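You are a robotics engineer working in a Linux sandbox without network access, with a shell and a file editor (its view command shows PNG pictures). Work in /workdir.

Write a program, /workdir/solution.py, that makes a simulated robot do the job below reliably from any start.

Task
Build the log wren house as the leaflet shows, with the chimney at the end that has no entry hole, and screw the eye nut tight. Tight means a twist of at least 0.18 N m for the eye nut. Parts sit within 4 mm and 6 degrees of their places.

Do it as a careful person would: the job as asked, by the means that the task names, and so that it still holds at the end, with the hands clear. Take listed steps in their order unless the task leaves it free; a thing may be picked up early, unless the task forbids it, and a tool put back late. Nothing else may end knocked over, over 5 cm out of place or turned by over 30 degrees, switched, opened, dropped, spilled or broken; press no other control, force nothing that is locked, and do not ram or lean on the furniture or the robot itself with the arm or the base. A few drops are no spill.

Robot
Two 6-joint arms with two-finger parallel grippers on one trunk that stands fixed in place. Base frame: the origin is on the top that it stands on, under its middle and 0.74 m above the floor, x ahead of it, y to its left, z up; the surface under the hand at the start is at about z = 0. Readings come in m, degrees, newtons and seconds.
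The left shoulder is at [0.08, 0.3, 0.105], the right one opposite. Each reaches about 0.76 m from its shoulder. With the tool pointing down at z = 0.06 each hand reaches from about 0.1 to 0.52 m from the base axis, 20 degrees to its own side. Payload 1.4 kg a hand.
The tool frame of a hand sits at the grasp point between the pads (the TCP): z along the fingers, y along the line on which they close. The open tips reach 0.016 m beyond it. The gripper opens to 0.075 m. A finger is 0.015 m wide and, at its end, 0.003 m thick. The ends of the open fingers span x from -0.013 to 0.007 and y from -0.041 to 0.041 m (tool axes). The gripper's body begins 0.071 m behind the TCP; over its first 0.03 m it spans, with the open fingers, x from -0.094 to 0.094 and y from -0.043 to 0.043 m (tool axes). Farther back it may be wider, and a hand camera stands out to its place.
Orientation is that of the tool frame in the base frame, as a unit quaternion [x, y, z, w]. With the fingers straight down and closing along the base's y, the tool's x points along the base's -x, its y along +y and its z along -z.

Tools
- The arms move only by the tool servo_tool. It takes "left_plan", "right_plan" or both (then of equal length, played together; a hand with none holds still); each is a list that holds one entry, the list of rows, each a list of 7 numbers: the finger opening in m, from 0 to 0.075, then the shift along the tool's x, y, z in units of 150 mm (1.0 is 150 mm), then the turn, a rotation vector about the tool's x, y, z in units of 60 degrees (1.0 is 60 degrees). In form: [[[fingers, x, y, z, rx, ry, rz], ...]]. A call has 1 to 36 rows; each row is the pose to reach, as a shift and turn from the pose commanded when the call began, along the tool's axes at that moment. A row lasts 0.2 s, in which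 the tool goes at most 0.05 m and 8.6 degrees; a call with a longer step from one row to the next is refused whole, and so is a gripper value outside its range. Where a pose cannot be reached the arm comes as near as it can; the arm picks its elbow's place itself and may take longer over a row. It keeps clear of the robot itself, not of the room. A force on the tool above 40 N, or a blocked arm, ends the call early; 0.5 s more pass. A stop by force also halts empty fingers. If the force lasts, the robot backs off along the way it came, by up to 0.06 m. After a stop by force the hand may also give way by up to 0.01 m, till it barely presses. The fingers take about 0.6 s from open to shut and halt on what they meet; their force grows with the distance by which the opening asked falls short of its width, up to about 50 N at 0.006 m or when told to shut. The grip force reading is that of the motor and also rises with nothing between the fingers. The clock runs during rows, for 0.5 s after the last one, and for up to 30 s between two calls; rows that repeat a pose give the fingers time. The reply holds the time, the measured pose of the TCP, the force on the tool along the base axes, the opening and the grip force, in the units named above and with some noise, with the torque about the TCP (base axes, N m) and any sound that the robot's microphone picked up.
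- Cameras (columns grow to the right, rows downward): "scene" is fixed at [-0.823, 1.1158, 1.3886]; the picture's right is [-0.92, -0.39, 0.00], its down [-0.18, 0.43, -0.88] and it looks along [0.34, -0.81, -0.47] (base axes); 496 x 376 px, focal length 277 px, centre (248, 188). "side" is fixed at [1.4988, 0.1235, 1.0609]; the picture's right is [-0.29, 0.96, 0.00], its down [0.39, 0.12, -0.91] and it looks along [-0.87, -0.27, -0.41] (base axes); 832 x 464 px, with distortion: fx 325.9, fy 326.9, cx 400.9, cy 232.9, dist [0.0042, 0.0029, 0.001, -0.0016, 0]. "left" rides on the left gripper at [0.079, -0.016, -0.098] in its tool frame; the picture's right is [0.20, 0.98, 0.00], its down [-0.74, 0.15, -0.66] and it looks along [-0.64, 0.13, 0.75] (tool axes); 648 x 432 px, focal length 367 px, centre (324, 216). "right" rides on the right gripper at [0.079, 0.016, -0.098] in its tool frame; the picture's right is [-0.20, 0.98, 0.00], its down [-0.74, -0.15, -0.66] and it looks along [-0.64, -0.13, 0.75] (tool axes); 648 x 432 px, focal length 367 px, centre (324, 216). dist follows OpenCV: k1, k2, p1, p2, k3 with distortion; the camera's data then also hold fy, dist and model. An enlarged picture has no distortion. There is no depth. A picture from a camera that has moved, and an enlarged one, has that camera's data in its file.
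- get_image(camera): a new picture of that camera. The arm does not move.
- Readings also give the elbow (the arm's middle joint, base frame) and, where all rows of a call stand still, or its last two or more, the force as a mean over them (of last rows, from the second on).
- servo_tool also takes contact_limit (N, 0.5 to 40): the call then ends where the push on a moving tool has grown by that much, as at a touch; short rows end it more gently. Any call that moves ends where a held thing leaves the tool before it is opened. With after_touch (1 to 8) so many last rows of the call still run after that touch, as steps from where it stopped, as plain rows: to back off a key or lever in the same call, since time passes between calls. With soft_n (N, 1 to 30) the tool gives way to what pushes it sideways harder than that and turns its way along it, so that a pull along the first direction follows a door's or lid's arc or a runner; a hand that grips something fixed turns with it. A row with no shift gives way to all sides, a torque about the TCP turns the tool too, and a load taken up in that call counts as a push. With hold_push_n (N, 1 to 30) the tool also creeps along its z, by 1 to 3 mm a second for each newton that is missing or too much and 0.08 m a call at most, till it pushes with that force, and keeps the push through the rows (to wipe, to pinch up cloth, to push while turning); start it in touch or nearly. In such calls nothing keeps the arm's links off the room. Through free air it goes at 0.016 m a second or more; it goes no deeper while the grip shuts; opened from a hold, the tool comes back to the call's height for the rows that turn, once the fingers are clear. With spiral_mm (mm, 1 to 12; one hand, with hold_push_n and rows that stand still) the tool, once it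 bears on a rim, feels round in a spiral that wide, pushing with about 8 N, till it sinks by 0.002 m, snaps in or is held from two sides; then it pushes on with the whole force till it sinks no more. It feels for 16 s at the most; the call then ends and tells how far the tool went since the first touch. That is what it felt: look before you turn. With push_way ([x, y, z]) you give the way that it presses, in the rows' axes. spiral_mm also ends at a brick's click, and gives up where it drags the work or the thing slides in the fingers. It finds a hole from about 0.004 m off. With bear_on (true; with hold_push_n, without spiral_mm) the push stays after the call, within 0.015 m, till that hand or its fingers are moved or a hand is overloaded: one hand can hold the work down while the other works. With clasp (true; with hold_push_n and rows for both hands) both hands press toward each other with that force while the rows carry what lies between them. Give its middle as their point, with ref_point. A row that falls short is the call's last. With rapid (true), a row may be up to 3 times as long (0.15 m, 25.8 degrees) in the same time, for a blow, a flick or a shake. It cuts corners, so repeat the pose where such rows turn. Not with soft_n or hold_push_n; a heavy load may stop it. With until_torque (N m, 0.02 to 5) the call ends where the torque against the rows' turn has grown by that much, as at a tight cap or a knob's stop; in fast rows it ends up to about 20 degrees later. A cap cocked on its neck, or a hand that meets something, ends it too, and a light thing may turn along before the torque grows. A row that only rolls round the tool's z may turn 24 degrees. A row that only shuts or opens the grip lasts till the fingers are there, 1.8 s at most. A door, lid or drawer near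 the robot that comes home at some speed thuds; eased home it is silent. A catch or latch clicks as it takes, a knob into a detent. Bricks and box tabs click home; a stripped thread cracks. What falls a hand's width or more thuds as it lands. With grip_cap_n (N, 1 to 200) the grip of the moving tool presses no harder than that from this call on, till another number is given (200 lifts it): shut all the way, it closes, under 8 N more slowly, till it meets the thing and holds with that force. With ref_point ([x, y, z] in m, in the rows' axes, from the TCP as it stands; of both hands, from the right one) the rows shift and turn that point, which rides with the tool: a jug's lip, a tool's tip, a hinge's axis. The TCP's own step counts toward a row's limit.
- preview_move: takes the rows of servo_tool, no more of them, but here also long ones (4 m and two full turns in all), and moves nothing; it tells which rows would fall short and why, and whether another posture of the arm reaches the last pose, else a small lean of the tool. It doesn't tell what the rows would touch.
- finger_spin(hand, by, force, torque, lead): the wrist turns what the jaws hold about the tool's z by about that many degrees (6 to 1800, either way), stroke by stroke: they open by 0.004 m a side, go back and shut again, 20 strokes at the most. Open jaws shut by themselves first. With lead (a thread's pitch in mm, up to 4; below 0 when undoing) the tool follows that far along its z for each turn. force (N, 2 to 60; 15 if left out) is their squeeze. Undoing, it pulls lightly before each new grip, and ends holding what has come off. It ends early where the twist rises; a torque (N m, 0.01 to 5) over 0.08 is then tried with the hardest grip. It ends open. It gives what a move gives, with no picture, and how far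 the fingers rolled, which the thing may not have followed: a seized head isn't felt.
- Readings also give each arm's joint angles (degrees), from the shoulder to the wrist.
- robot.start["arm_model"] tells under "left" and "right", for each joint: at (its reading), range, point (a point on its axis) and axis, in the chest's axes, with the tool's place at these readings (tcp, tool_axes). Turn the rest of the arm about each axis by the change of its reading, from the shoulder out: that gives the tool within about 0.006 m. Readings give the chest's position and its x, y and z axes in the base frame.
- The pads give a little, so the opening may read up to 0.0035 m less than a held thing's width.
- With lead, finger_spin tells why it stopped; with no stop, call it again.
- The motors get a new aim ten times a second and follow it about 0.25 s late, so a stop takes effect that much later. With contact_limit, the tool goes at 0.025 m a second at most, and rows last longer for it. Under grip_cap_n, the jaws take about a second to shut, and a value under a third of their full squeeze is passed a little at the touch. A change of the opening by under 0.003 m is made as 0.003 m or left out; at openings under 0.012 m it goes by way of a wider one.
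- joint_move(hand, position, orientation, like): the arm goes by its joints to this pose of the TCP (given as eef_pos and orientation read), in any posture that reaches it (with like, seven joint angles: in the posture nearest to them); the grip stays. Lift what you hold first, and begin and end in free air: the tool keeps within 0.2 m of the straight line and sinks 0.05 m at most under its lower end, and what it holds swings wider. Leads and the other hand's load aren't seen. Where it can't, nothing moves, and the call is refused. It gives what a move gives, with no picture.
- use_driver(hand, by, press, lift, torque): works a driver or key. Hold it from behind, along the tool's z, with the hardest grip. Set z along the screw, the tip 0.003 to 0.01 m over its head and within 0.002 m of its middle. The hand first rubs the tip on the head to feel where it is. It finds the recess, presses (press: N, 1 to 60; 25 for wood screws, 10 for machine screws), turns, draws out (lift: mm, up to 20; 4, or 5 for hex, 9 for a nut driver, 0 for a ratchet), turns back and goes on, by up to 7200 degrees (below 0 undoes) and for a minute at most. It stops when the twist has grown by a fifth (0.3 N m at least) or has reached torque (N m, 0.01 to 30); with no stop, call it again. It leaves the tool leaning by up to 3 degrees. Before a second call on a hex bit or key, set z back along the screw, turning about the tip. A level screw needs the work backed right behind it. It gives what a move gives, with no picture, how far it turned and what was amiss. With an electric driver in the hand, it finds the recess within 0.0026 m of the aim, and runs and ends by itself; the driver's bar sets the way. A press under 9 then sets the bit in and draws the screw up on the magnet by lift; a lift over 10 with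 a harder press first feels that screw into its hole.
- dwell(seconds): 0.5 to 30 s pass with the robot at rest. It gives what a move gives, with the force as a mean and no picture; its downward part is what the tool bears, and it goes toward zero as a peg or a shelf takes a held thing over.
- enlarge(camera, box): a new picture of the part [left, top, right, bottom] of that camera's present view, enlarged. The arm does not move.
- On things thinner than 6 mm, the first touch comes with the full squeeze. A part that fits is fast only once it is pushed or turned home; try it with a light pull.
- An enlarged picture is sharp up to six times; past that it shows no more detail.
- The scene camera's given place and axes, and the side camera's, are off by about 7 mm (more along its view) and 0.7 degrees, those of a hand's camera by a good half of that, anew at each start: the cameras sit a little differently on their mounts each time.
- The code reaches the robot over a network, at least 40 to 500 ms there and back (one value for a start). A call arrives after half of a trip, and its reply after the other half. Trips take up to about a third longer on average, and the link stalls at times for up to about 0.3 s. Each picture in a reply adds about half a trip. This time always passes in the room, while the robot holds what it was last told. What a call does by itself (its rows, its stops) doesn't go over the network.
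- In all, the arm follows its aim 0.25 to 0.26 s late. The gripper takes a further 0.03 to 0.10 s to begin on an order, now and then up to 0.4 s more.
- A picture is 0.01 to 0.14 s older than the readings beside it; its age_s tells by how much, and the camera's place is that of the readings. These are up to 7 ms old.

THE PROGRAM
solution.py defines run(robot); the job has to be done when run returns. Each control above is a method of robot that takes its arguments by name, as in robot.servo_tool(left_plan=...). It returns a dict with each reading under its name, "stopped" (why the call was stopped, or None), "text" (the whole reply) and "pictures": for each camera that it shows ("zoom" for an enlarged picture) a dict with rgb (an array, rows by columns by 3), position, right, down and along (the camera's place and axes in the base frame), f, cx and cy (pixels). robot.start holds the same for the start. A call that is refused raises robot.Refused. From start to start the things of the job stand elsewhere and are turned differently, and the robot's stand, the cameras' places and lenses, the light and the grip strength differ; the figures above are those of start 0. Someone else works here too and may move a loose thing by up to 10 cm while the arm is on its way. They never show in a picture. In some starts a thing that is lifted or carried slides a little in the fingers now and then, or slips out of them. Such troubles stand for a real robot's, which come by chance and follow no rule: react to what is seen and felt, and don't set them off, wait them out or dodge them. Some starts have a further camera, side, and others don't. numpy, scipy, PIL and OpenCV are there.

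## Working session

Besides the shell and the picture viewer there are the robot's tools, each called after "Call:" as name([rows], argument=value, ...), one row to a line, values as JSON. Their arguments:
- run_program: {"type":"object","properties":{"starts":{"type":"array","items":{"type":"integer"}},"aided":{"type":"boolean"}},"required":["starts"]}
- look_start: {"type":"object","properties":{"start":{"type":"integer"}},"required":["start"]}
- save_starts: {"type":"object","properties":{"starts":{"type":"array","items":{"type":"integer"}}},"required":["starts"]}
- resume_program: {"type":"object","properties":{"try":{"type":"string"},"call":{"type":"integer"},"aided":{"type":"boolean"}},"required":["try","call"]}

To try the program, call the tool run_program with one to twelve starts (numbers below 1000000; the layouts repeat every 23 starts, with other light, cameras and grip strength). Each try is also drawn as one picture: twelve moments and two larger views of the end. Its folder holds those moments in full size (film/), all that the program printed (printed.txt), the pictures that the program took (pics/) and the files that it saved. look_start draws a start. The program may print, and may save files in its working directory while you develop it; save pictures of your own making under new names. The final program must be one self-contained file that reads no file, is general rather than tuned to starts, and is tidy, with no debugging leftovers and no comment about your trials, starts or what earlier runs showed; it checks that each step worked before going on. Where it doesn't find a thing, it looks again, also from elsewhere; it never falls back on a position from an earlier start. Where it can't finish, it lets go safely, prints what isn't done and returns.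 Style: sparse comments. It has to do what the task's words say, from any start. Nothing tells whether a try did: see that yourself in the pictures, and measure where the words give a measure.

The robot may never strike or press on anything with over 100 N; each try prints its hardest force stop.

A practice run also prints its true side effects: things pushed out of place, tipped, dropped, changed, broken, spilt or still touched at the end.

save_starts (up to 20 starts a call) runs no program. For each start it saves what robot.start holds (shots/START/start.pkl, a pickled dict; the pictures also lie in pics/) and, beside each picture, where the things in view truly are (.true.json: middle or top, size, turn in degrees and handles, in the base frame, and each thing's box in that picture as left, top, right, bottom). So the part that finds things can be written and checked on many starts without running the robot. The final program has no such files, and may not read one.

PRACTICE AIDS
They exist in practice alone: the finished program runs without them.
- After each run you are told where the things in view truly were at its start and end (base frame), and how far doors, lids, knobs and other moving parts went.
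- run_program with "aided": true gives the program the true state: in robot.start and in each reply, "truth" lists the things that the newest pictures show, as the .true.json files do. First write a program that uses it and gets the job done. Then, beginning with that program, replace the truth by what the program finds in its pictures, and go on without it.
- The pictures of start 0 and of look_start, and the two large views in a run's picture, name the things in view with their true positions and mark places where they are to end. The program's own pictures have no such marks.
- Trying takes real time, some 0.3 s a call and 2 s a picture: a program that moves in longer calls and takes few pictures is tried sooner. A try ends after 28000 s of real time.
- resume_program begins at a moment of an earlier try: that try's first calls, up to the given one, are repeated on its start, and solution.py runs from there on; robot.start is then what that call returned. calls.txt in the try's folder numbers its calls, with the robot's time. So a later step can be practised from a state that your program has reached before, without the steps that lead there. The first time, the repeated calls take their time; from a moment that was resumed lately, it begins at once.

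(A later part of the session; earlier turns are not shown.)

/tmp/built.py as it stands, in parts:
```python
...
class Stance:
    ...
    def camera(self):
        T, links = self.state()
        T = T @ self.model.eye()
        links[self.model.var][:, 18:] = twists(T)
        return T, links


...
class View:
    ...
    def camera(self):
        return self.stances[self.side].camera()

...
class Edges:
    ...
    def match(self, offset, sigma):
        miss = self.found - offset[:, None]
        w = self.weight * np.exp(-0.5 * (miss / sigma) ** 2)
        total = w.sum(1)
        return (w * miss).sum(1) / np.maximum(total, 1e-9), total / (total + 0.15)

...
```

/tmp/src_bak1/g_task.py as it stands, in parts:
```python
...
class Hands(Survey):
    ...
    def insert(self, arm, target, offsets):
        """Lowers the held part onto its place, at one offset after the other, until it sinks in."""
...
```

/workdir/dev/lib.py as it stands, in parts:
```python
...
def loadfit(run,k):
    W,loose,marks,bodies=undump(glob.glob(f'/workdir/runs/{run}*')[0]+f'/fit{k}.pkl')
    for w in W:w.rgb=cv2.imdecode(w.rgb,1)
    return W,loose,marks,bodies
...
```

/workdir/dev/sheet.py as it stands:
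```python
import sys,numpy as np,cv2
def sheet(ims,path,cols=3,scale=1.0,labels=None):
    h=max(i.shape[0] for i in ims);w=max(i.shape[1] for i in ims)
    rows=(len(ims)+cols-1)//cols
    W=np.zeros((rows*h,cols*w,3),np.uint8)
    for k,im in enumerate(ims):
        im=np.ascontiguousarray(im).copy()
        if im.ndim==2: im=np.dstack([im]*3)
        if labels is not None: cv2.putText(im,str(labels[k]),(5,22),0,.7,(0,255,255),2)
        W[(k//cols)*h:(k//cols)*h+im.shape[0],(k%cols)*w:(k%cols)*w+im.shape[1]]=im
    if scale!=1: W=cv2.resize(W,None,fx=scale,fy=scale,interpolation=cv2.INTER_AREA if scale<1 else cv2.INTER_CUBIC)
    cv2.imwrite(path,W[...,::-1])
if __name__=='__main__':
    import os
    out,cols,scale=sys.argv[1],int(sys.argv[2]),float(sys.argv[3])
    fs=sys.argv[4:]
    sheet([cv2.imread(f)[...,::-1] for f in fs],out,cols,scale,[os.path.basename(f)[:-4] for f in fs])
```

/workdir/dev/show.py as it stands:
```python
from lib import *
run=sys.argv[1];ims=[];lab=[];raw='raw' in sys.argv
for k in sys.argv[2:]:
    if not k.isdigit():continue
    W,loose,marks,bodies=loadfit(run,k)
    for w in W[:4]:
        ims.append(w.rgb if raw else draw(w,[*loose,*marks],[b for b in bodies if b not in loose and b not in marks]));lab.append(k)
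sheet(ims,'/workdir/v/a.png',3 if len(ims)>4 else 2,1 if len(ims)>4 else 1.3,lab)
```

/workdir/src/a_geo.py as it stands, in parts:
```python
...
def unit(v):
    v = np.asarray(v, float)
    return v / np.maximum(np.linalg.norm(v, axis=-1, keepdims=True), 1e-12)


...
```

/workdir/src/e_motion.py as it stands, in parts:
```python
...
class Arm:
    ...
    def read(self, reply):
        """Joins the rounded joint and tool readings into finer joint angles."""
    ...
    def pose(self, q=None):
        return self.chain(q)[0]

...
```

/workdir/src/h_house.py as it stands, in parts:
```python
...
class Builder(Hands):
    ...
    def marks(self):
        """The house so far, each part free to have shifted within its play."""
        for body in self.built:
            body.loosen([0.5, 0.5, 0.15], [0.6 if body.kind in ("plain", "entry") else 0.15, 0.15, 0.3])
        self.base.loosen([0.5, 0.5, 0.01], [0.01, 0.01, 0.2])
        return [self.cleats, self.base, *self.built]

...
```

View /workdir/v/a.png

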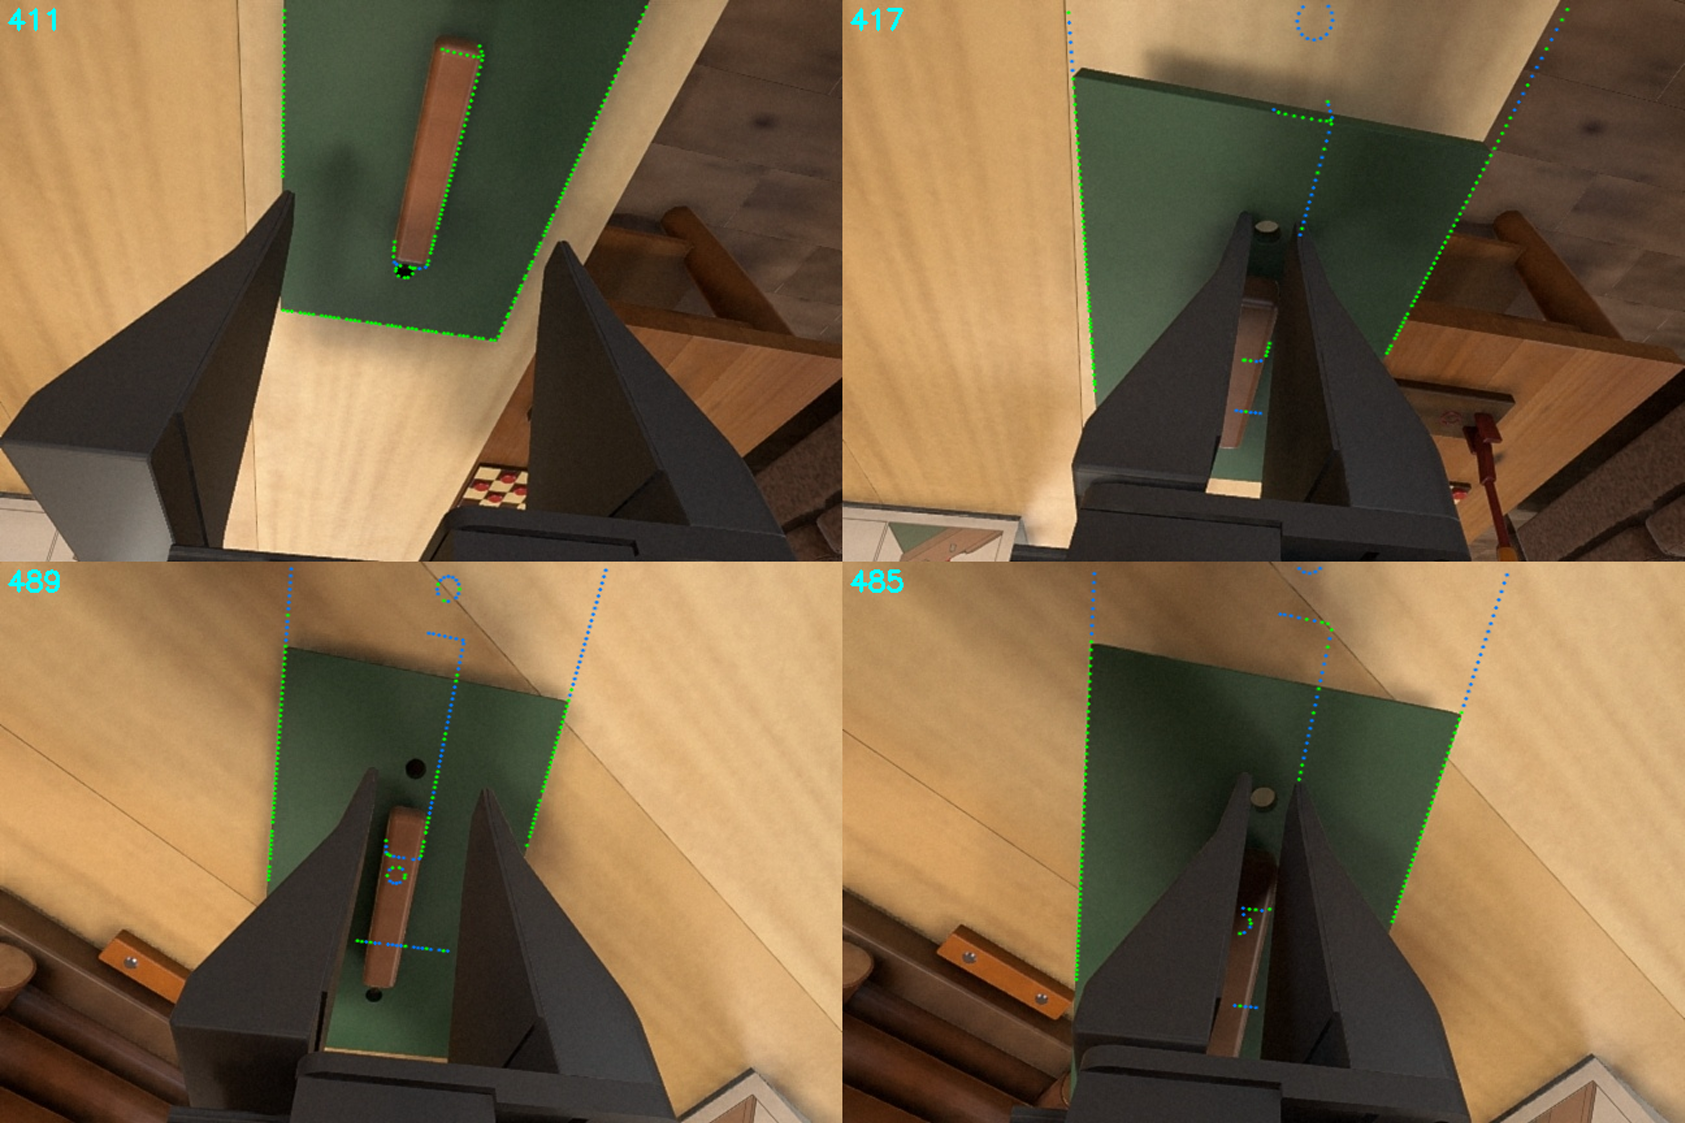

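```bash
cd /workdir; for d in runs/037*; do echo $d $(stat -c %y $d/survey.pkl | cut -c12-19) $(stat -c %y $d/log.txt | cut -c12-19) $(grep CHECKPOINT $d/log.txt | tail -1); done; du -sh runs; df -h . | tail -1; awk '/^\[(49[0-9]|50[0-9]|51[0-5]|59[0-9]|6[0-5][0-9]) /' runs/037_start54/log.txt | sed 's/  */ /g' | cut -c1-175 | grep -v -E "rehearse|cost|CHECK"| head -60
```

```text
runs/037_start48 02:27:30 03:17:22 [1324 2521s] CHECKPOINT cpu 229.79
runs/037_start49 02:27:34 02:56:44 [743 1565s] CHECKPOINT cpu 140.22
runs/037_start51 02:27:34 03:03:47 [928 1882s] CHECKPOINT cpu 145.40
runs/037_start54 02:27:28 04:39:13 [2472 6014s] CHECKPOINT cpu 1595.50
runs/037_start63 02:27:40 02:56:33 [785 1462s] CHECKPOINT cpu 135.21
runs/037_start65 02:27:48 02:58:10 [760 1621s] CHECKPOINT cpu 117.91
4.0G	runs
/dev/vda        252G  6.2G   76G   8% /
[492 817s] fit roof 0.86 d=[-1.12 1.13 0.01] [-0.08 -0.04 0.13] |
[496 823s] grip roof 13.00 [ 0.51 -0.02 0.75]
[498 825s] fit roof 0.85 d=[0. 0. 0.] [0. 0. 0.] |
[505 835s] fit roof 0.79 d=[ 0.68 -0.08 0.29] [-0.01 0.04 -0. ] | marks 0.34 [-0.14 -0.06 -0.03 0.05 0.01 0.01] [ 0.15 0.03 -0.01 -0.06 -0. -0.09]
[507 840s] peck [ 0.57 -0.23 1.96] [ 0.23 -0.16 -0.07] [ 0.04 0.08 -0.4 0.59 -0.13 -0.04]
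[508 842s] down [ 0.25 -1.48 -2.42]
[510 842s] fit roof 0.72 d=[ 0.32 -0.09 0.27] [0.21 0.23 0.1 ] | marks 0.31 [ 0.01 -0.16 0.15 -0.13 -0.32 -0.18] [ 0.01 0.17 -0.05 0.12 0.09 0.32]
[510 842s] misfit [ 0.9 0.13 -2.78 0.91 -1.15 -2.39] [0.4 0.2 0.67]
[513 845s] fit roof 0.68 d=[-0.21 0.15 -0.21] [-0.71 0.01 -0.06] | marks 0.32 [ 0.16 -0.01 0.07 0.08 -0.01 -0.04] [ 0.03 -0.07 -0.09 -0.04 -0.15 -0.07]
[515 850s] peck [ 0.74 -2. 5.28] [-0.54 -0.05 -0.35] [-0.32 -0.43 -0.23 0.55 0.58 0.14]
[590 952s] down [ 4.45 -0.62 1.94]
[592 952s] fit roof 0.65 d=[ 0.26 -0.03 0.37] [-0.15 -0.85 0.03] | marks 0.36 [-0.27 -0.11 -0.11 -0.1 -0.26 0.14] [ 0.28 0.02 -0.03 -0.1 -0.03 -0.29]
[592 952s] misfit [2.92 0.5 4.81 2.96 0.77 2.03] [-0.44 -1.45 -0.14]
[595 956s] fit roof 0.78 d=[-0.07 0.05 -0.29] [ 0.08 -0.21 -0.1 ] | marks 0.35 [-0.05 0.03 0. -0. -0.06 0.01] [ 0.11 0.01 0. -0.05 0.11 0.01]
[597 961s] peck [ 0.46 -1.35 6.66] [-0.01 -0.07 -0.02] [-0.43 -0.23 -0.84 1.38 0.18 -0.48]
[598 964s] SETBACK the roof would not go in
[601 967s] fit roof 0.77 d=[0. 0. 0.] [0. 0. 0.] |
[604 973s] fit ridge 0.82 d=[ 0.61 -3.02 0.06] [ 0.02 -0.09 0.15] |
[605 973s] fit roof 0.80 d=[0. 0. 0.] [0. 0. 0.] |
[609 981s] fit roof 0.78 d=[-0.38 -1.26 0.07] [-0.39 -0.14 0.01] ridge 0.83 d=[1.45 0.42 0.05] [-0.02 -0.07 0.34] |
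[612 985s] fit roof 0.65 d=[0.1 1.53 0.02] [0.02 0.03 0.58] chimney 0.42 d=[ 0.83 0. -0. ] [-0. -0. 0.18] |
[616 992s] fit roof 0.40 d=[ 0.98 -0.04 -0.01] [0.03 0.01 0.76] chimney 0.68 d=[-0.11 1.27 -0.01] [ 0.03 0.04 -0.85] |
[616 992s] fit log 0.61 d=[-1.36 -1.36 -2.8 ] [0.22 0.67 0.78] log 0.52 d=[-1.59 -0.03 -0.84] [-0.12 -0.33 -0.5 ] |0.76 0.52
[616 992s] misfit [-1.62 -5.19 -3.94 -1.59 -3.31 -2.61] [ 0.35 0.69 -0.98]
[616 992s] misfit [-0.87 -7.85 -1.42 -0.76 -2.89 -1.36] [ 0.07 0.03 -2.58]
[616 992s] misfit [-11.2 -2.2 -0.43 -11.2 -3.03 -0.07] [0.3 0.19 0.43]
[616 992s] misfit [-2.59 -1.86 -4.03 -2.54 -1.46 -7.39] [ 1.77 -1.75 -0.18]
[616 992s] misfit [ -4.25 -115.16 -3.94 -4.23 -113.27 -2.61] [ 0.35 0.69 -0.99]
[616 992s] misfit [-105.75 115.16 -3.94 114.23 113.27 -2.61] [ -1.08 0.55 179.01]
[616 992s] misfit [-1.62 -5.19 -3.94 -1.59 -3.31 -2.61] [ 0.35 0.69 -0.98]
[616 992s] misfit [-108.38 5.19 -3.94 111.59 3.31 -2.61] [ -1.08 0.55 179.02]
[616 992s] misfit [-0.87 -7.85 -1.42 -0.76 -2.89 -1.36] [ 0.07 0.03 -2.58]
[616 992s] misfit [-109.13 7.85 -1.42 110.76 2.89 -1.36] [ -0.04 0.11 177.42]
[616 992s] misfit [ 1.75 102.12 -1.42 1.86 107.07 -1.36] [ 0.07 0.03 -2.58]
[616 992s] misfit [-111.75 -102.12 -1.42 108.14 -107.07 -1.36] [ -0.04 0.11 177.42]
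[616 992s] DETOUR 10 plain [0.39 0.03 0.09] left [-2.4 0. 56.65] lean 28.00 roll 0.00 [172.31 182.32 0. ] [-33.43 -24.88 139.07 65.53 -27.29 92.72]
[619 1015s] fit roof 0.72 d=[ 0.31 0.35 -0.04] [-0.04 0.08 -0.09] plain 0.82 d=[ 0.17 -0.77 0.52] [-0.84 -0.23 0.23] |0.69 0.74 0.51
[623 1022s] grip plain 20.30 [-1.38 0.73 -1.25]
[625 1024s] fit plain 0.79 d=[0. 0. 0.] [0. 0. 0.] |
[628 1031s] fit roof 0.00 d=[0. 0. 0.] [0. 0. 0.] entry 0.79 d=[-1.49 -0.23 3.9 ] [-0.88 -0.78 2.02] |0.47 0.62 0.76 0.45
[629 1031s] fit plain 0.86 d=[0. 0. 0.] [0. 0. 0.] |
[633 1039s] fit roof 0.00 d=[0. 0. 0.] [0. 0. 0.] plain 0.84 d=[-0.3 -0.45 0. ] [-0. 0.05 -0.28] |0.81 0.49 0.54 0.75
[633 1039s] misfit [-2.61 -7.39 -1.92 -2.46 -1.99 -4.06] [ 0.32 -1.12 -2.81]
[633 1039s] misfit [-107.39 7.39 -1.92 112.46 1.99 -4.06] [ 1.73 0.49 177.18]
[633 1039s] misfit [ 0.01 102.58 -1.92 0.16 107.97 -4.06] [ 0.32 -1.12 -2.8 ]
[633 1039s] misfit [-110.01 -102.58 -1.92 109.84 -107.97 -4.06] [ 1.73 0.49 177.19]
[633 1039s] misfit [ -4.18 -114.17 -1.96 -4.15 -112.22 -3.39] [ 0.3 -0.75 -1.01]
[633 1039s] misfit [-105.82 114.17 -1.96 114.15 112.22 -3.39] [ 1.17 0.47 178.99]
[633 1039s] misfit [-1.55 -4.2 -1.96 -1.52 -2.27 -3.39] [ 0.3 -0.75 -1. ]
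[633 1039s] misfit [-108.45 4.2 -1.96 111.52 2.27 -3.39] [ 1.17 0.47 178.99]
[633 1039s] DETOUR 10 entry [0.28 0.03 0.08] right [ 2.4 -0. 56.65] lean 28.00 roll 0.00 [ 276.44 -195.43 0. ] [ 25.7 -23.77 140.41 34.11 3.04 -9.91]
[636 1060s] fit roof 0.32 d=[ 0.42 -0.57 -0.01] [-0.01 -0. 0.4 ] plain 0.77 d=[-0.81 -1.97 -0.04] [-0.03 0.02 0.51] |0.78 0.42
[640 1067s] grip entry 20.30 [-0.83 -0.56 -0.1 ]
[642 1069s] fit entry 0.71 d=[0. 0. 0.] [0. 0. 0.] |
[645 1075s] fit roof 0.88 d=[-0.4 -1.05 0.02] [ 0.23 -0. -0.43] roof 0.00 d=[0. 0. 0.] [0. 0. 0.] |0.78 0.45 0.37
[646 1075s] fit entry 0.73 d=[0. 0. 0.] [0. 0. 0.] |
[650 1083s] fit roof 0.88 d=[0.37 0.35 0.09] [ 0.19 -0.07 -0.1 ] roof 0.00 d=[0. 0. 0.] [0. 0. 0.] |0.52 0.79 0.47 0.42
[650 1083s] misfit [-2.32 -7.26 -4.71 -2.17 -1.62 -4.59] [ 0.86 0.04 -2.94]
[650 1083s] misfit [-107.68 7.26 -4.71 112.17 1.62 -4.59] [ -0.06 1.33 177.05]
[650 1083s] misfit [ 0.3 102.7 -4.71 0.45 108.34 -4.59] [ 0.86 0.04 -2.94]
```

```bash
cd /workdir; awk '/^\[(73[3-9]|7[4-8][0-9]) /' runs/037_start48/log.txt | sed 's/  */ /g' | cut -c1-185 | grep -v -E "cost|CHECK"| head -34; python dev/show.py 037_start48 743 750 755 
```

```text
[733 1350s] fit |
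[733 1350s] guess nut (103, 0) 1.67 [207.08 168.17 12.5 ]
[733 1350s] settle nut [0.72]
[733 1350s] FOUND nut 0.72 [206.87 168.21 12.43] [65.02 98.48 76.94]
[733 1350s] PLAN 18 nut [0.21 0.17 0.01] left [ 0. 10.46 4.37] lean 88.00 roll 0.00 [335.53 -24.87 175.6 ] [-72. -3.73 137.44 -42.28 56.89 -4.02]
[736 1357s] fit nut 0.71 d=[ 0.18 -0.1 -0.3 ] [-0.94 -0.17 -0.17] |
[740 1364s] grip nut 20.00 [-0.05 -0.09 0.21]
[742 1366s] fit nut 0.77 d=[0. 0. 0.] [0. 0. 0.] |
[749 1384s] fit nut 0.75 d=[-0.3 2.63 -0.45] [ 0.93 -0.79 -0.16] | marks 0.16 [-0.06 -0.08 -0.08 -0.05 0. 0.01] [-0.05 0.03 0.05 0.07 0.09 0.04]
[750 1387s] rehearse [0.43 0.88 4.59] [ 0.48 -0.51 -0.25] [ 0.01 -0.26 0.06 1.01 -0.28 -0.16] [0. 0.]
[751 1390s] rehearse [-0.92 0.19 5.33] [ 0.38 -0.38 -0.27] [-0.09 -0.13 -0.13 0.92 -0.2 -0.16] [0.29 0.59]
[752 1392s] rehearse [-0.32 -0.06 5.3 ] [ 0.43 -0.61 -0.22] [-0.06 -0.11 -0.2 1.05 -0.17 0. ] [-0.08 0.67]
[753 1394s] peck [-2.98 -1.47 3.97] [-1.48 2.08 -0.16] [-0.14 -0.18 -0.26 -2.22 -0. 0.13]
[756 1397s] fit nut 0.74 d=[ 0.1 -1.22 0.4 ] [-0.3 -0.06 0.08] | marks 0.17 [-0.04 -0.07 -0.02 0.01 0.02 0.03] [-0.05 0.02 -0.04 -0.05 0.05 0. ]
[757 1400s] rehearse [ 0.03 -0.29 4.84] [ 0.4 -0.3 -0.41] [ 0.1 -0.22 0.08 0.77 -0.53 -0.2 ] [-0.08 0.67]
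[758 1402s] peck [-2.51 -1.91 4.23] [-1.38 2.32 -0.41] [ 0.1 -0.48 -0.14 -1.94 -0.51 -0.19]
[761 1404s] fit nut 0.76 d=[ 0.08 -0.02 -0.26] [-0.05 0.18 0.14] | marks 0.17 [ 0.07 -0.06 -0.01 0.03 0.03 0.05] [-0.02 0.01 -0.03 -0.05 0.03 -0.01]
[762 1408s] rehearse [0.23 0.38 5.12] [ 0.29 -0.46 -0.11] [-0.12 -0.13 0.04 0.62 0. 0.02] [-0.08 0.67]
[763 1409s] peck [-3.05 -2.07 3.8 ] [-1.54 2.31 0.07] [-0.12 0.06 -0.34 -2.48 0.21 -0.02]
[766 1412s] fit nut 0.75 d=[-0.09 0.06 -0.17] [ 0.08 0.1 -0.09] | marks 0.17 [ 0.09 -0.07 0. 0.04 0.05 0.07] [ 0. -0. -0.02 -0.04 0.01 -0.02]
[767 1415s] rehearse [0.3 0.19 5.29] [ 0.25 -0.53 -0.3 ] [-0.03 -0.21 0.15 0.48 -0.27 0.19] [-0.08 0.67]
[768 1417s] peck [-1.84 -1.61 3.46] [-1.56 1.79 -0.21] [-0.02 -0.24 0.06 -2.64 -0.16 0.55]
[773 1424s] fit nut 0.75 d=[-0.13 -0.01 0.2 ] [-0.71 0.11 -0.2 ] | marks 0.18 [ 0.11 -0.08 -0.04 -0.01 0.03 0.05] [ 0.2 -0.03 -0. 0.01 0.09 -0.03]
[774 1427s] rehearse [1.01 0.1 5.16] [ 0.22 -0.16 -0.05] [ 0.01 -0.22 0.23 0.37 -0.08 -0.15] [-0.08 0.67]
[775 1429s] rehearse [ 0.18 -0.45 5.38] [ 0.18 -0.21 0.22] [-0.06 0.09 -0.09 0.38 0.27 -0.12] [0.21 0.69]
[776 1431s] peck [-0.76 -1.62 4.37] [-1.49 2.26 0.63] [-0.1 -0.33 -0.25 -2. 0.74 -0.14]
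[779 1434s] fit nut 0.74 d=[-0.14 -0.1 -0.15] [ 0.17 -0.23 0.02] | marks 0.18 [ 0. -0.06 -0.05 -0.01 0.01 0.02] [ 0.13 -0.05 -0.01 -0.01 0.08 -0.04]
[780 1437s] rehearse [0.55 0.23 5.22] [ 0.27 -0.38 -0.01] [-0.06 -0.19 0.1 0.59 0.03 -0.04] [0.21 0.69]
[781 1439s] peck [ 0.55 -1.89 3.54] [-1.37 1.98 1.08] [-0.07 -0.2 -0.35 -1.73 1.16 -0.12]
[784 1442s] fit nut 0.75 d=[ 0.11 0.13 -0.09] [0.11 0.09 0.14] | marks 0.18 [-0.17 -0.08 0.02 0.05 0.05 0.04] [ 0.14 -0.06 0.01 0.01 0.08 -0.05]
[785 1445s] rehearse [-0.52 -0.35 5.05] [ 0.29 -0.18 -0.33] [ 0.04 -0.1 0.07 0.47 -0.39 -0.17] [0.21 0.69]
[786 1447s] peck [-2.21 -1.92 3.71] [-1.55 2.15 -0.27] [ 0.07 -0.34 0.09 -2.54 -0.33 0.17]
[789 1450s] fit nut 0.74 d=[-0.22 -0.19 -0.03] [-0.02 0.17 -0.21] | marks 0.18 [ 0.06 -0.07 -0.01 0.01 0.03 0.04] [ 0.1 -0.04 0.02 0.02 0.05 -0.03]Traceback (most recent call last):
  File "/workdir/dev/show.py", line 5, in <module>
    W,loose,marks,bodies=loadfit(run,k)
                         ~~~~~~~^^^^^^^
  File "/workdir/dev/lib.py", line 59, in loadfit
    W,loose,marks,bodies=undump(glob.glob(f'/workdir/runs/{run}*')[0]+f'/fit{k}.pkl')
                         ~~~~~~^^^^^^^^^^^^^^^^^^^^^^^^^^^^^^^^^^^^^^^^^^^^^^^^^^^^^^
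  File "/workdir/dev/lib.py", line 57, in undump
    def undump(f):return U(open(f,'rb')).load()
                           ~~~~^^^^^^^^
FileNotFoundError: [Errno 2] No such file or directory: '/workdir/runs/037_start48/fit743.pkl'
```

```bash
cd /workdir; python dev/show.py 037_start48 749 773 $(awk '/fit nut/ && /marks/' runs/037_start48/log.txt | tail -3 | head -1 | sed 's/^\[\([0-9]*\).*/\1/'); awk '/^\[(102[5-9]|103[0-9]|104[0-2]|117[0-9]|118[0-9]|1190) /' runs/037_start48/log.txt | sed 's/  */ /g' | cut -c1-185 | grep -v -E "cost|CHECK"| head -44
```

```text
[1025 1870s] SETBACK the nut would not go in
[1027 1872s] fit nut 0.73 d=[0. 0. 0.] [0. 0. 0.] |
[1030 1881s] fit |
[1031 1881s] fit nut 0.72 d=[0. 0. 0.] [0. 0. 0.] |
[1035 1888s] fit nut 0.79 d=[-0.62 -0.22 -0.88] [-0.21 0.1 0.27] |
[1038 1892s] fit nut 0.45 d=[-0.18 -0.72 -3.01] [ 0.23 0.45 -0.21] |
[1042 1899s] fit |
[1042 1899s] fit roof 0.76 d=[ 0.65 -4.74 2.85] [ 0.34 -1.94 -0.22] roof 0.87 d=[1.09 3.46 0.75] [-0.77 -0.05 -0.94] |0.80 0.71
[1042 1899s] misfit [ 1.1 -0.28 1.42 1.12 1.08 -0.2 ] [ 0.13 -0.84 -0.71]
[1042 1899s] misfit [0.47 3.24 1.11 0.5 5.46 1.22] [-0.05 0.06 -1.15]
[1042 1899s] misfit [ 0.06 -1.2 -1.14 0.09 1.28 -0.57] [-0.1 0.3 -1.29]
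[1042 1899s] misfit [-1.67 -0.54 0.83 -1.66 0.02 1.26] [-1.25 1.01 -1.32]
[1042 1899s] misfit [-110.47 -3.24 1.11 109.5 -5.46 1.22] [ -0.09 -0.08 178.85]
[1042 1899s] misfit [0.47 3.24 1.11 0.5 5.46 1.22] [-0.05 0.06 -1.15]
[1042 1899s] DETOUR 15 chimney [ 0.4 -0.03 0.17] right [ 3.2 -0. 28.31] lean 35.00 roll 0.00 [196.52 186.77 0. ] [ 77.56 33.76 85.63 27.89 -15.15 20.88]
[1171 2158s] fit nut 0.76 d=[0. 0. 0.] [0. 0. 0.] |
[1181 2180s] fit nut 0.78 d=[-0.55 1.27 -0.78] [0.12 0.16 0.04] | marks 0.13 [ 0.09 -0.07 -0.03 -0.01 -0.02 0.01] [-0.11 -0.05 -0.03 0.05 0.08 0.11]
[1182 2184s] rehearse [-1.23 0.48 5.85] [0.2 0.44 0.06] [-0.04 -0.21 0.07 0.49 0.08 -0.15] [0. 0.]
[1183 2186s] rehearse [0.4 0.36 5.55] [0.32 0.43 0.14] [ 0.02 -0.12 -0.09 0.79 0.12 0.05] [-0.82 0.32]
[1184 2188s] peck [ 0.05 -0.64 -1.1 ] [-0.52 -0.22 -0.33] [ 0.05 -0.3 -0.2 -0.35 -0.44 -0.45]
[1186 2188s] fit nut 0.75 d=[ 0.24 -0.95 0.4 ] [-0.36 0.37 0.08] | marks 0.14 [ 0.28 -0.46 0.15 0.2 -0.16 0.1 ] [-0.06 -0.02 -0.02 -0.07 0.13 0.14]
[1186 2188s] misfit [-0.21 -0.07 0.14 -0.21 -0.07 0.14] [-0.92 0.08 -0.22]
[1190 2193s] fit nut 0.76 d=[ 0.4 0.87 -0.42] [-0.55 -0.09 -0.7 ] | marks 0.11 [ 0.14 -0.01 0.03 0.02 0.03 0.03] [-0.09 -0.03 -0.04 -0.03 0.06 0.08]
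[1190 2193s] PLACED nut 0 0.76 [336.33 -23.84 175.18]
[1190 2193s] misfit [ 0.4 0.87 -0.42 0.4 0.87 -0.42] [-0.55 -0.09 -0.7 ]
```

View /workdir/v/a.png

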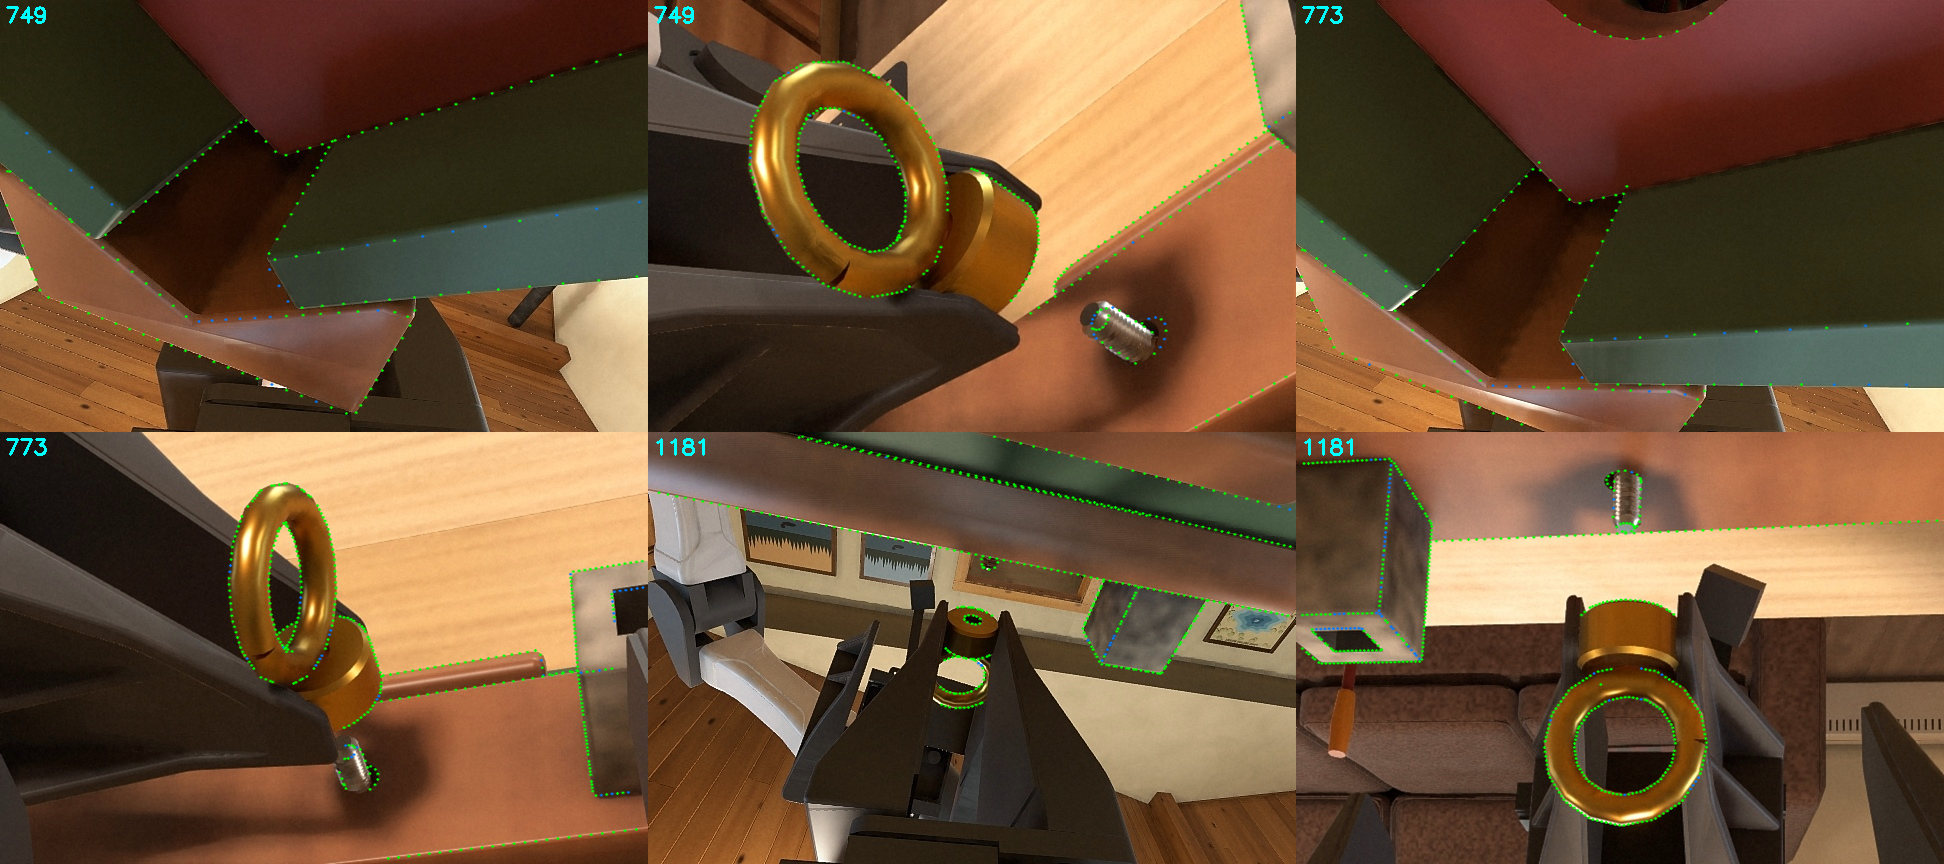

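```bash
cd /workdir/dev; cat > /tmp/n1.py <<'EOF'
import sys;sys.path.insert(0,'/workdir/dev')
from lib import *
import re
for d in sorted(glob.glob('/workdir/runs/03[37]*')):
    L=open(d+'/log.txt').read().split('\n');run=d.split('/')[-1]
    for i,l in enumerate(L):
        if 'PLAN 18' in l:
            j=next((j for j in range(i,len(L)) if 'PLACED' in L[j] or 'SETBACK' in L[j]),None);f=[x for x in L[i:j] if 'fit nut' in x and 'marks' in x]
            if not f:continue
            k=int(re.match(r'\[(\d+)',f[0])[1]);W,loose,marks,bodies=loadfit(run,k);base=marks[1];Bi=inv(base.pose)
            az=[]
            for w in W:
                c=put(Bi,w.camera()[0][:3,3])-(0,0,.18);az.append((round(math.degrees(math.atan2(c[1],c[0]))),round(math.degrees(math.asin(unit(c)[2])))))
            print(run,k,sum('peck' in x for x in L[i:j]),L[j][-30:] if 'SETB' in L[j] else '',az,'lean',l.split('lean')[1][:6],'ridge',(Bi@marks[-2].pose)[:3,3]*1e3,'chim',(Bi@marks[-1].pose)[:3,3]*1e3,'base',base.pose[:2,3]*1e3)
EOF
python /tmp/n1.py
```

```text
033_start29 607 1  [(-159, -21), (74, 25)] lean  83.00 ridge [ -3.04   0.35 150.34] chim [ 56.87  -0.   170.07] base [334.45 -24.75]
033_start31 572 1  [(173, -20), (-66, 45)] lean  88.00 ridge [  0.76  -1.33 150.2 ] chim [ 57.98  -1.65 170.13] base [336.02  25.19]
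033_start32 657 2  [(-171, -17), (73, 36)] lean  83.00 ridge [  1.34   1.23 149.87] chim [ 58.65   0.96 169.48] base [335.33 -25.78]
037_start48 749 12 ETBACK the nut would not go in [(173, -25), (-53, 38)] lean  88.00 ridge [  1.16   1.47 150.53] chim [ 57.96   0.5  170.35] base [335.9  -25.71]
037_start48 852 12 ETBACK the nut would not go in [(157, -26), (-93, 49)] lean  88.00 ridge [  1.25   1.74 150.25] chim [ 59.37   1.32 169.48] base [336.88 -27.16]
037_start48 955 12 ETBACK the nut would not go in [(172, -26), (-102, 45)] lean  88.00 ridge [  1.31   0.34 150.95] chim [ 59.4    1.6  168.86] base [337.57 -28.07]
037_start48 1181 1  [(99, -20), (-97, 30)] lean  83.00 ridge [  0.78  -0.19 150.55] chim [ 59.04   0.05 170.09] base [335.95 -24.72]
037_start49 594 2  [(-173, -25), (118, 39)] lean  88.00 ridge [  0.36   0.52 150.12] chim [ 57.7    1.15 169.66] base [335.3   74.15]
037_start51 783 1  [(172, -18), (70, 23)] lean  83.00 ridge [  0.39  -0.19 150.5 ] chim [ 56.61   1.26 170.28] base [336.71 -73.59]
037_start63 642 1  [(111, -19), (-124, 17)] lean  83.00 ridge [  0.77  -1.87 150.4 ] chim [ 59.35  -1.19 170.15] base [285.19 -24.86]
037_start65 581 6  [(173, -18), (-76, 28)] lean  83.00 ridge [  1.67   0.36 150.41] chim [ 58.95   0.68 169.93] base [335.39 -24.91]
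```

```bash
cd /workdir; f(){ awk -v a=$2 -v b=$3 '{k=substr($1,2)+0} k>=a&&k<=b' runs/037_start$1/log.txt | sed 's/  */ /g; s/\[ /[/g; s/ \]/]/g' | grep -v -E "cost|CHECK" | cut -c1-${4:-140}; }; declare -f f > dev/f.sh; f 51 106 173 | grep -v rehearse; echo; f 63 369 434 | grep -v rehearse;  echo; f 51 588 640 | grep -v rehearse
```

```text
[106 219s] fit log 0.77 d=[0.6 0.26 -0.39] [0.2 0.03 -0.09] | marks 0.77 [0.01 0.06 0.03 0.01 0.04 -0.06] [-0.02 -0.02 0.03 -0.01 -0.03 0.08
[106 219s] PLACED log 0 0.77 [391.47 -74.67 27.68]
[106 219s] misfit [0.73 0.16 -0.42 0.73 0.37 -0.37] [0.2 0.03 -0.11]
[106 219s] PLAN 2 log [0.26 -0.29 0.01] right [-11. 0. 7.] lean 0.00 roll 0.00 [336.05 -129.37 39.55] [28.39 19.73 99.37 61.22 1.48 26.65]
[111 236s] fit roof 0.88 d=[-0.03 0.33 -0.12] [0.02 0. 0.15] log 0.73 d=[-0.14 0.33 0.03] [0.02 0.01 0.36] |0.80 0.79
[115 243s] grip log 19.80 [0.61 0.83 -0.17]
[117 245s] fit log 0.85 d=[0. 0. 0.] [0. 0. 0.] |
[124 260s] fit log 0.81 d=[0.32 -0.22 -0.68] [0.04 -0.2 -0.12] | marks 0.79 [-0.16 -0.03 -0.01 -0.02 -0.03 0.03] [-0.06 -0.03 0. 0.03 0. -0.
[128 272s] peck [1.8 -0.95 0.21] [0.02 -0.94 -0.32] [-0.22 -0.8 -0.16 0.11 -0.44 0.1]
[130 272s] fit log 0.77 d=[-0.11 -0.09 0.52] [0.43 -1.12 -0.1] | marks 0.72 [0.05 -0.16 -0.06 0.24 0.11 -0.06] [-0.12 -0.08 0.04 0.02 -0.01 
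[130 272s] misfit [-0.13 -0.56 3.6 -0.07 0.04 -0.07] [0.54 -1.92 -0.3]
[133 276s] fit log 0.79 d=[0.12 0.06 -0.32] [0.06 -0.07 0.08] | marks 0.79 [0.07 -0.02 -0.02 -0.03 0. 0.01] [-0.07 -0.01 -0. 0.03 -0.02 -0.]
[136 284s] peck [0.43 -0.51 0.33] [0.11 -0.46 0.16] [-0.11 -0.61 -0.39 0.54 -0.13 -0.26]
[138 284s] fit log 0.78 d=[-0.18 -0.01 0.59] [0.32 -1.67 -0.06] | marks 0.74 [0.04 -0.14 -0.06 0.21 0.11 -0.] [-0.12 -0.06 0.04 0.02 -0.02 -
[138 284s] misfit [-0.59 -0.96 3.81 -0.52 -0.88 -0.04] [0.49 -2.01 -0.03]
[141 288s] fit log 0.80 d=[0.14 0.03 -0.33] [0. -0.16 0.08] | marks 0.79 [0.06 -0. -0.02 -0.08 -0.03 0.02] [-0.07 -0.01 -0. 0.03 -0.04 -0.02
[143 294s] peck [0.16 -0.41 0.45] [0.22 -0.3 -0.27] [-0.2 -0.6 -0.4 0.62 0.05 0.07]
[145 294s] fit log 0.78 d=[-0.13 -0.05 0.53] [0.16 -1.87 -0.07] | marks 0.75 [0.06 -0.1 -0.08 0.21 -0.02 -0.04] [-0.15 -0. -0. 0.01 0.05 -0.
[145 294s] misfit [-0.81 -1.17 3.87 -0.74 -0.66 -0.06] [0.32 -2.04 -0.26]
[148 298s] fit log 0.79 d=[0.05 0.1 -0.18] [-0.02 -0.12 0.13] | marks 0.79 [0.04 -0. -0.01 -0.04 -0.05 0.01] [-0.07 0. -0. 0.02 -0.04 -0.01]
[150 303s] peck [0.61 -0.58 0.56] [-0.14 -0.37 0.02] [-0.06 -0.42 -0.69 0.84 -0.31 -0.05]
[152 303s] fit log 0.78 d=[-0.05 -0.11 0.41] [0.12 -1.78 -0.12] | marks 0.74 [0.04 -0.1 -0.08 0.26 0.08 0.04] [-0.13 -0.03 0.01 0.05 0.03 -0
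[152 303s] misfit [-0.24 -1.3 3.87 -0.18 -0.81 0.1] [0.03 -1.97 -0.26]
[157 311s] fit log 0.77 d=[0.05 0.21 -0.13] [-0.38 -0.1 0.27] | marks 0.77 [0.05 -0.02 -0.04 -0.08 -0.03 0.08] [-0.19 -0.02 -0.05 -0.04 -0.0
[160 320s] peck [-2.3 0.97 2.74] [0.64 -0.13 0.29] [0.05 -1.09 -0.16 0.85 0.48 -0.3]
[162 320s] fit log 0.78 d=[-0.06 -0.19 0.12] [-0.12 0.11 -0.22] | marks 0.77 [-0.28 -0.3 -0.08 0.2 0.04 -0.04] [-0.09 -0.15 0.11 -0.11 -0.01
[162 320s] misfit [-2.55 -1. 4.71 -2.55 -0.69 4.7] [0.62 -0. -0.16]
[165 324s] fit log 0.77 d=[0.06 0.17 -0.14] [-0.23 -0.22 0.24] | marks 0.76 [-0.04 -0.02 -0.04 -0.07 0.08 0.05] [-0.08 -0.04 0.01 -0.02 -0.0
[167 330s] peck [-1.46 -0.09 -1.58] [0.35 -0.01 -0.11] [-0.11 -0.62 0.19 0.25 0.3 -0.04]
[169 330s] fit log 0.79 d=[-0.06 -0.21 0.12] [0.17 0.08 -0.27] | marks 0.76 [-0.11 -0.16 -0.08 0.21 -0.07 -0.02] [-0.12 -0.06 0.02 -0.02 0.0
[169 330s] misfit [-0.82 -1.32 -0.5 -0.82 -0.65 -0.31] [0.35 0.09 -0.35]
[173 335s] fit log 0.79 d=[-1. -0.58 -0.27] [0.5 -0.03 -0.12] | marks 0.75 [-0.12 0.05 0.01 -0.06 -0.05 0.02] [-0.06 -0.02 -0.01 0. -0.01 0.
[173 335s] PLACED log 5 0.79 [334.83 -129.65 39.28]
[173 335s] misfit [-0.84 -0.87 -0.24 -0.84 -0.58 -0.3] [0.5 -0.03 -0.15]
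[173 335s] PLAN 3 log [0.39 -0.29 0.01] right [11. 0. 7.] lean 0.00 roll 0.00 [336.43 -18.94 39.54] [41.77 33.84 78.3 68.09 1.65 40.39]

[369 663s] fit log 0.76 d=[-1.54 0.45 -0.14] [0.19 0.06 0.27] | marks 0.72 [-0.05 -0.04 0.01 0.07 0.1 0.11] [-0.01 0.03 -0.05 -0.01 0.08 0.0
[369 663s] PLACED log 0 0.76 [282.02 29.97 85.35]
[369 663s] misfit [-1.42 0.33 -0.19 -1.42 0.24 -0.08] [0.19 0.06 0.04]
[369 663s] PLAN 11 log [0.13 0.18 0.01] left [14.2 0. 6.72] lean 10.00 roll 0.00 [283.69 -80.3 85.48] [-69.83 28.39 77.63 69.94 8.26 107.48]
[373 672s] fit log 0.81 d=[0.35 -0.13 0.06] [0.01 -0.01 0.23] nut 0.67 d=[1.68 0.6 2.69] [0.48 1.49 0.12] |
[377 678s] grip log 20.10 [-0.09 -0.47 -0.09]
[379 680s] fit log 0.83 d=[0. 0. 0.] [0. 0. 0.] |
[387 701s] fit log 0.69 d=[-0.25 -0.08 0.12] [-0.41 0.18 0.18] | marks 0.68 [-0.06 -0.05 -0.04 0.08 0.01 -0.] [0. -0.1 -0.06 -0.13 0.02 -0.0
[391 711s] peck [-1.62 -0.75 2.82] [0.27 0.6 -0.23] [-0.08 -0.61 -0.56 0.67 0.46 0.17]
[393 711s] fit log 0.72 d=[0.13 -0.04 -0.43] [-0.25 -0.98 -0.03] | marks 0.70 [-0.12 -0.26 -0.25 0.33 0.09 0.03] [0.26 0.05 -0.33 -0.03 -0.1
[393 711s] misfit [-0.89 -0.99 5.14 -0.89 -0.27 4.66] [0.14 -0.25 -0.37]
[396 715s] fit log 0.70 d=[-0.09 -0.11 0.02] [-0.19 -0.3 0.1] | marks 0.71 [0.07 -0.01 -0.01 0.06 0. -0.04] [-0.01 -0.1 -0.07 -0.05 0.05 -0.
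[399 722s] peck [-2.04 -2.1 2.66] [-0.07 1.06 -0.26] [-0.14 -0.7 -0.24 0.59 1.01 0.2]
[401 722s] fit log 0.71 d=[0.1 0.1 -0.39] [-0.11 -1.3 -0.17] | marks 0.71 [-0.27 -0.25 -0.22 0.38 0.06 -0.1] [0.18 -0.05 -0.28 0.11 -0.13 0.
[401 722s] misfit [0.61 -2.01 5. 0.62 -0.52 4.72] [-0.08 -0.14 -0.78]
[404 726s] fit log 0.74 d=[-0.03 -0.01 -0.08] [-0.14 -0.25 0.09] | marks 0.69 [0.03 -0.09 -0.01 0.15 -0.01 -0.12] [0.03 -0.12 -0.06 0.01 0.0
[408 736s] peck [-1.66 -2.12 3.27] [-0.4 1.53 0.07] [-0.31 -0.63 -0.29 0.83 1.62 -0.23]
[411 739s] fit log 0.71 d=[0.04 -0.07 -0.49] [-0.2 -1.82 -0.09] | marks 0.70 [-0.2 -0.09 -0. 0.15 -0.03 -0.09] [0.04 -0.08 -0.07 0. 0.03 -0.
[413 744s] peck [-2.3 -0.65 3.24] [-0.18 1.32 0.28] [-0.2 -0.3 -0.82 0.94 1.36 -0.35]
[418 750s] fit log 0.69 d=[0.65 0.01 0.01] [0.1 -1.37 0.04] | marks 0.71 [-0.1 -0. 0.04 0.08 0.05 -0.11] [0.26 -0.01 0.05 0.16 -0.03 -0.07]
[420 755s] peck [-2.31 -0.62 2.53] [-0.26 1.19 0.12] [-0.14 -0.25 -0.77 0.92 1.24 -0.13]
[422 755s] fit log 0.70 d=[-0.08 -0.04 -0.33] [-0.07 -1.76 -0.04] | marks 0.70 [-0.25 -0.2 -0.11 0.28 0.16 0.08] [0.44 -0.11 -0.08 -0.05 -0.
[422 755s] misfit [-2.01 -0.73 4.8 -2. -0.02 3.99] [-0.27 -0.42 -0.37]
[425 759s] fit log 0.69 d=[0.06 -0.01 -0.03] [-0.05 0.12 -0.01] | marks 0.74 [0.02 0.01 0.04 0.09 0.04 -0.08] [0.14 0. 0.04 0.07 -0.04 -0.05
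[428 766s] peck [-3.07 -0.53 -1.39] [-0.45 0.87 0.39] [0. 0.24 -0.73 0.73 1.01 -0.28]
[430 766s] fit log 0.69 d=[0.01 0.18 0.08] [0.2 -0.17 -0.09] | marks 0.71 [-0.18 -0.18 0. 0.16 -0. -0.04] [0.33 0. -0.17 0.09 -0.22 0.15]
[430 766s] misfit [-0.78 0.77 -0.54 -0.77 1.18 0.82] [-0.09 0.71 -0.21]
[434 771s] fit log 0.67 d=[-1.17 0.78 -0.31] [-0.79 0.15 -0.3] | marks 0.71 [-0.14 0.02 0.03 0.02 -0.07 0.02] [0.08 -0.02 0.02 0.08 -0.04 -0
[434 771s] PLACED log 5 0.67 [287.78 -81.78 85.18]
[434 771s] misfit [-0.97 0.41 -0.46 -0.97 1.1 -0.16] [-0.79 0.16 -0.36]
[434 771s] PLAN 12 plain [0.47 -0. -0.] right [-1.57 0. 56.89] lean 21.00 roll 0.00 [341.41 -25.82 85.47] [43.38 16.57 80.23 64.33 14.99 -42

[588 1129s] fit roof 0.75 d=[0.35 0.45 0.77] [-0.48 0.08 0.12] | marks 0.35 [-0.1 0.01 0.08 0.1 -0.02 -0.01] [0.09 0. -0.02 -0.03 0.03 0.01]
[588 1129s] PLACED roof 0 0.75 [336.3 -24.51 119.9]
[588 1129s] misfit [0.49 -0.17 1.14 0.49 -0.28 1.2] [-0.48 0.03 0.06]
[588 1129s] PLAN 16 ridge [0.62 -0.39 -0.] right [-3.94 0. 17.87] lean 42.00 roll 0.00 [336.38 -73.3 149.86] [48.87 -2.51 102.48 49.62 -29.1
[591 1136s] fit ridge 0.80 d=[0.55 -0.41 -0.01] [0.06 -0.03 0.08] |
[595 1143s] grip ridge 41.30 [0.79 -0.75 0.24]
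[597 1146s] fit ridge 0.66 d=[0. 0. 0.] [0. 0. 0.] |
[606 1170s] fit ridge 0.37 d=[2.44 -0.69 0.57] [0.05 -0.42 0.35] | marks 0.17 [-0.06 -0.08 -0.08 -0.03 -0.03 0.02] [-0.01 -0.03 -0.01 0.01 -
[607 1170s] fit ridge 0.50 d=[0. 0. 0.] [0. 0. 0.] |
[609 1170s] fit ridge 0.30 d=[0.42 -0.15 0.82] [-0.1 -0.6 -0.09] | marks 0.21 [-0.07 -0.05 -0.06 -0.04 -0.03 0.01] [-0.01 -0.05 -0.02 0. -0.
[613 1184s] peck [1.66 -1.42 22.18] [-0.16 -1.68 0.13] [0.16 -1.19 -0.43 0.18 -1.17 -0.84]
[616 1188s] fit ridge 0.30 d=[0.16 0.06 0.16] [0.08 -0.2 -0.17] | marks 0.23 [-0.01 0.02 -0.02 -0.09 0. 0.03] [-0.05 -0.01 -0.01 -0.01 -0.08
[617 1188s] fit ridge 0.47 d=[0. 0. 0.] [0. 0. 0.] |
[619 1188s] fit ridge 0.62 d=[1.76 -0.12 -0.5] [-0.62 -0.4 -0.12] | marks 0.26 [0.24 0.13 0.07 -0.15 0.1 0.11] [0. -0.04 -0.05 0.02 -0.08 -0
[623 1202s] peck [1.6 0.72 18.99] [0.33 -0.77 0.18] [-0.01 -0.54 -0.68 0.24 -0.19 -0.41]
[626 1206s] fit ridge 0.65 d=[0.48 0.06 -0.59] [-0.02 -0.1 -0.07] | marks 0.23 [0.07 0.1 0.06 -0.07 0.05 0.04] [-0.01 -0.07 -0.03 0.04 -0.07
[628 1212s] peck [1.36 0.65 18.18] [0.46 -0.86 -0.3] [0.1 -0.57 -0.46 0.19 -0.51 0.16]
[631 1215s] fit ridge 0.62 d=[-0.07 0.43 0.04] [-0.44 0.09 0.69] | marks 0.24 [-0.04 0.13 0.05 -0.17 -0.02 0.08] [-0.02 -0.08 -0.04 0.04 -0.
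[633 1221s] peck [1.45 0.53 18.52] [0.46 -0.75 -0.01] [-0.03 -0.6 -0.52 0.18 -0.2 -0.18]
[638 1227s] fit ridge 0.62 d=[0.02 -0.33 0.17] [0.54 -0.03 -0.4] | marks 0.25 [0.02 0.06 0.08 0.03 0. 0.02] [-0.1 -0.07 -0.03 0.06 -0.11 -0.
[640 1233s] peck [1.24 -0.47 18.27] [0.08 -0.87 0.11] [0.04 -0.69 -0.36 0.16 -0.45 -0.46]
```

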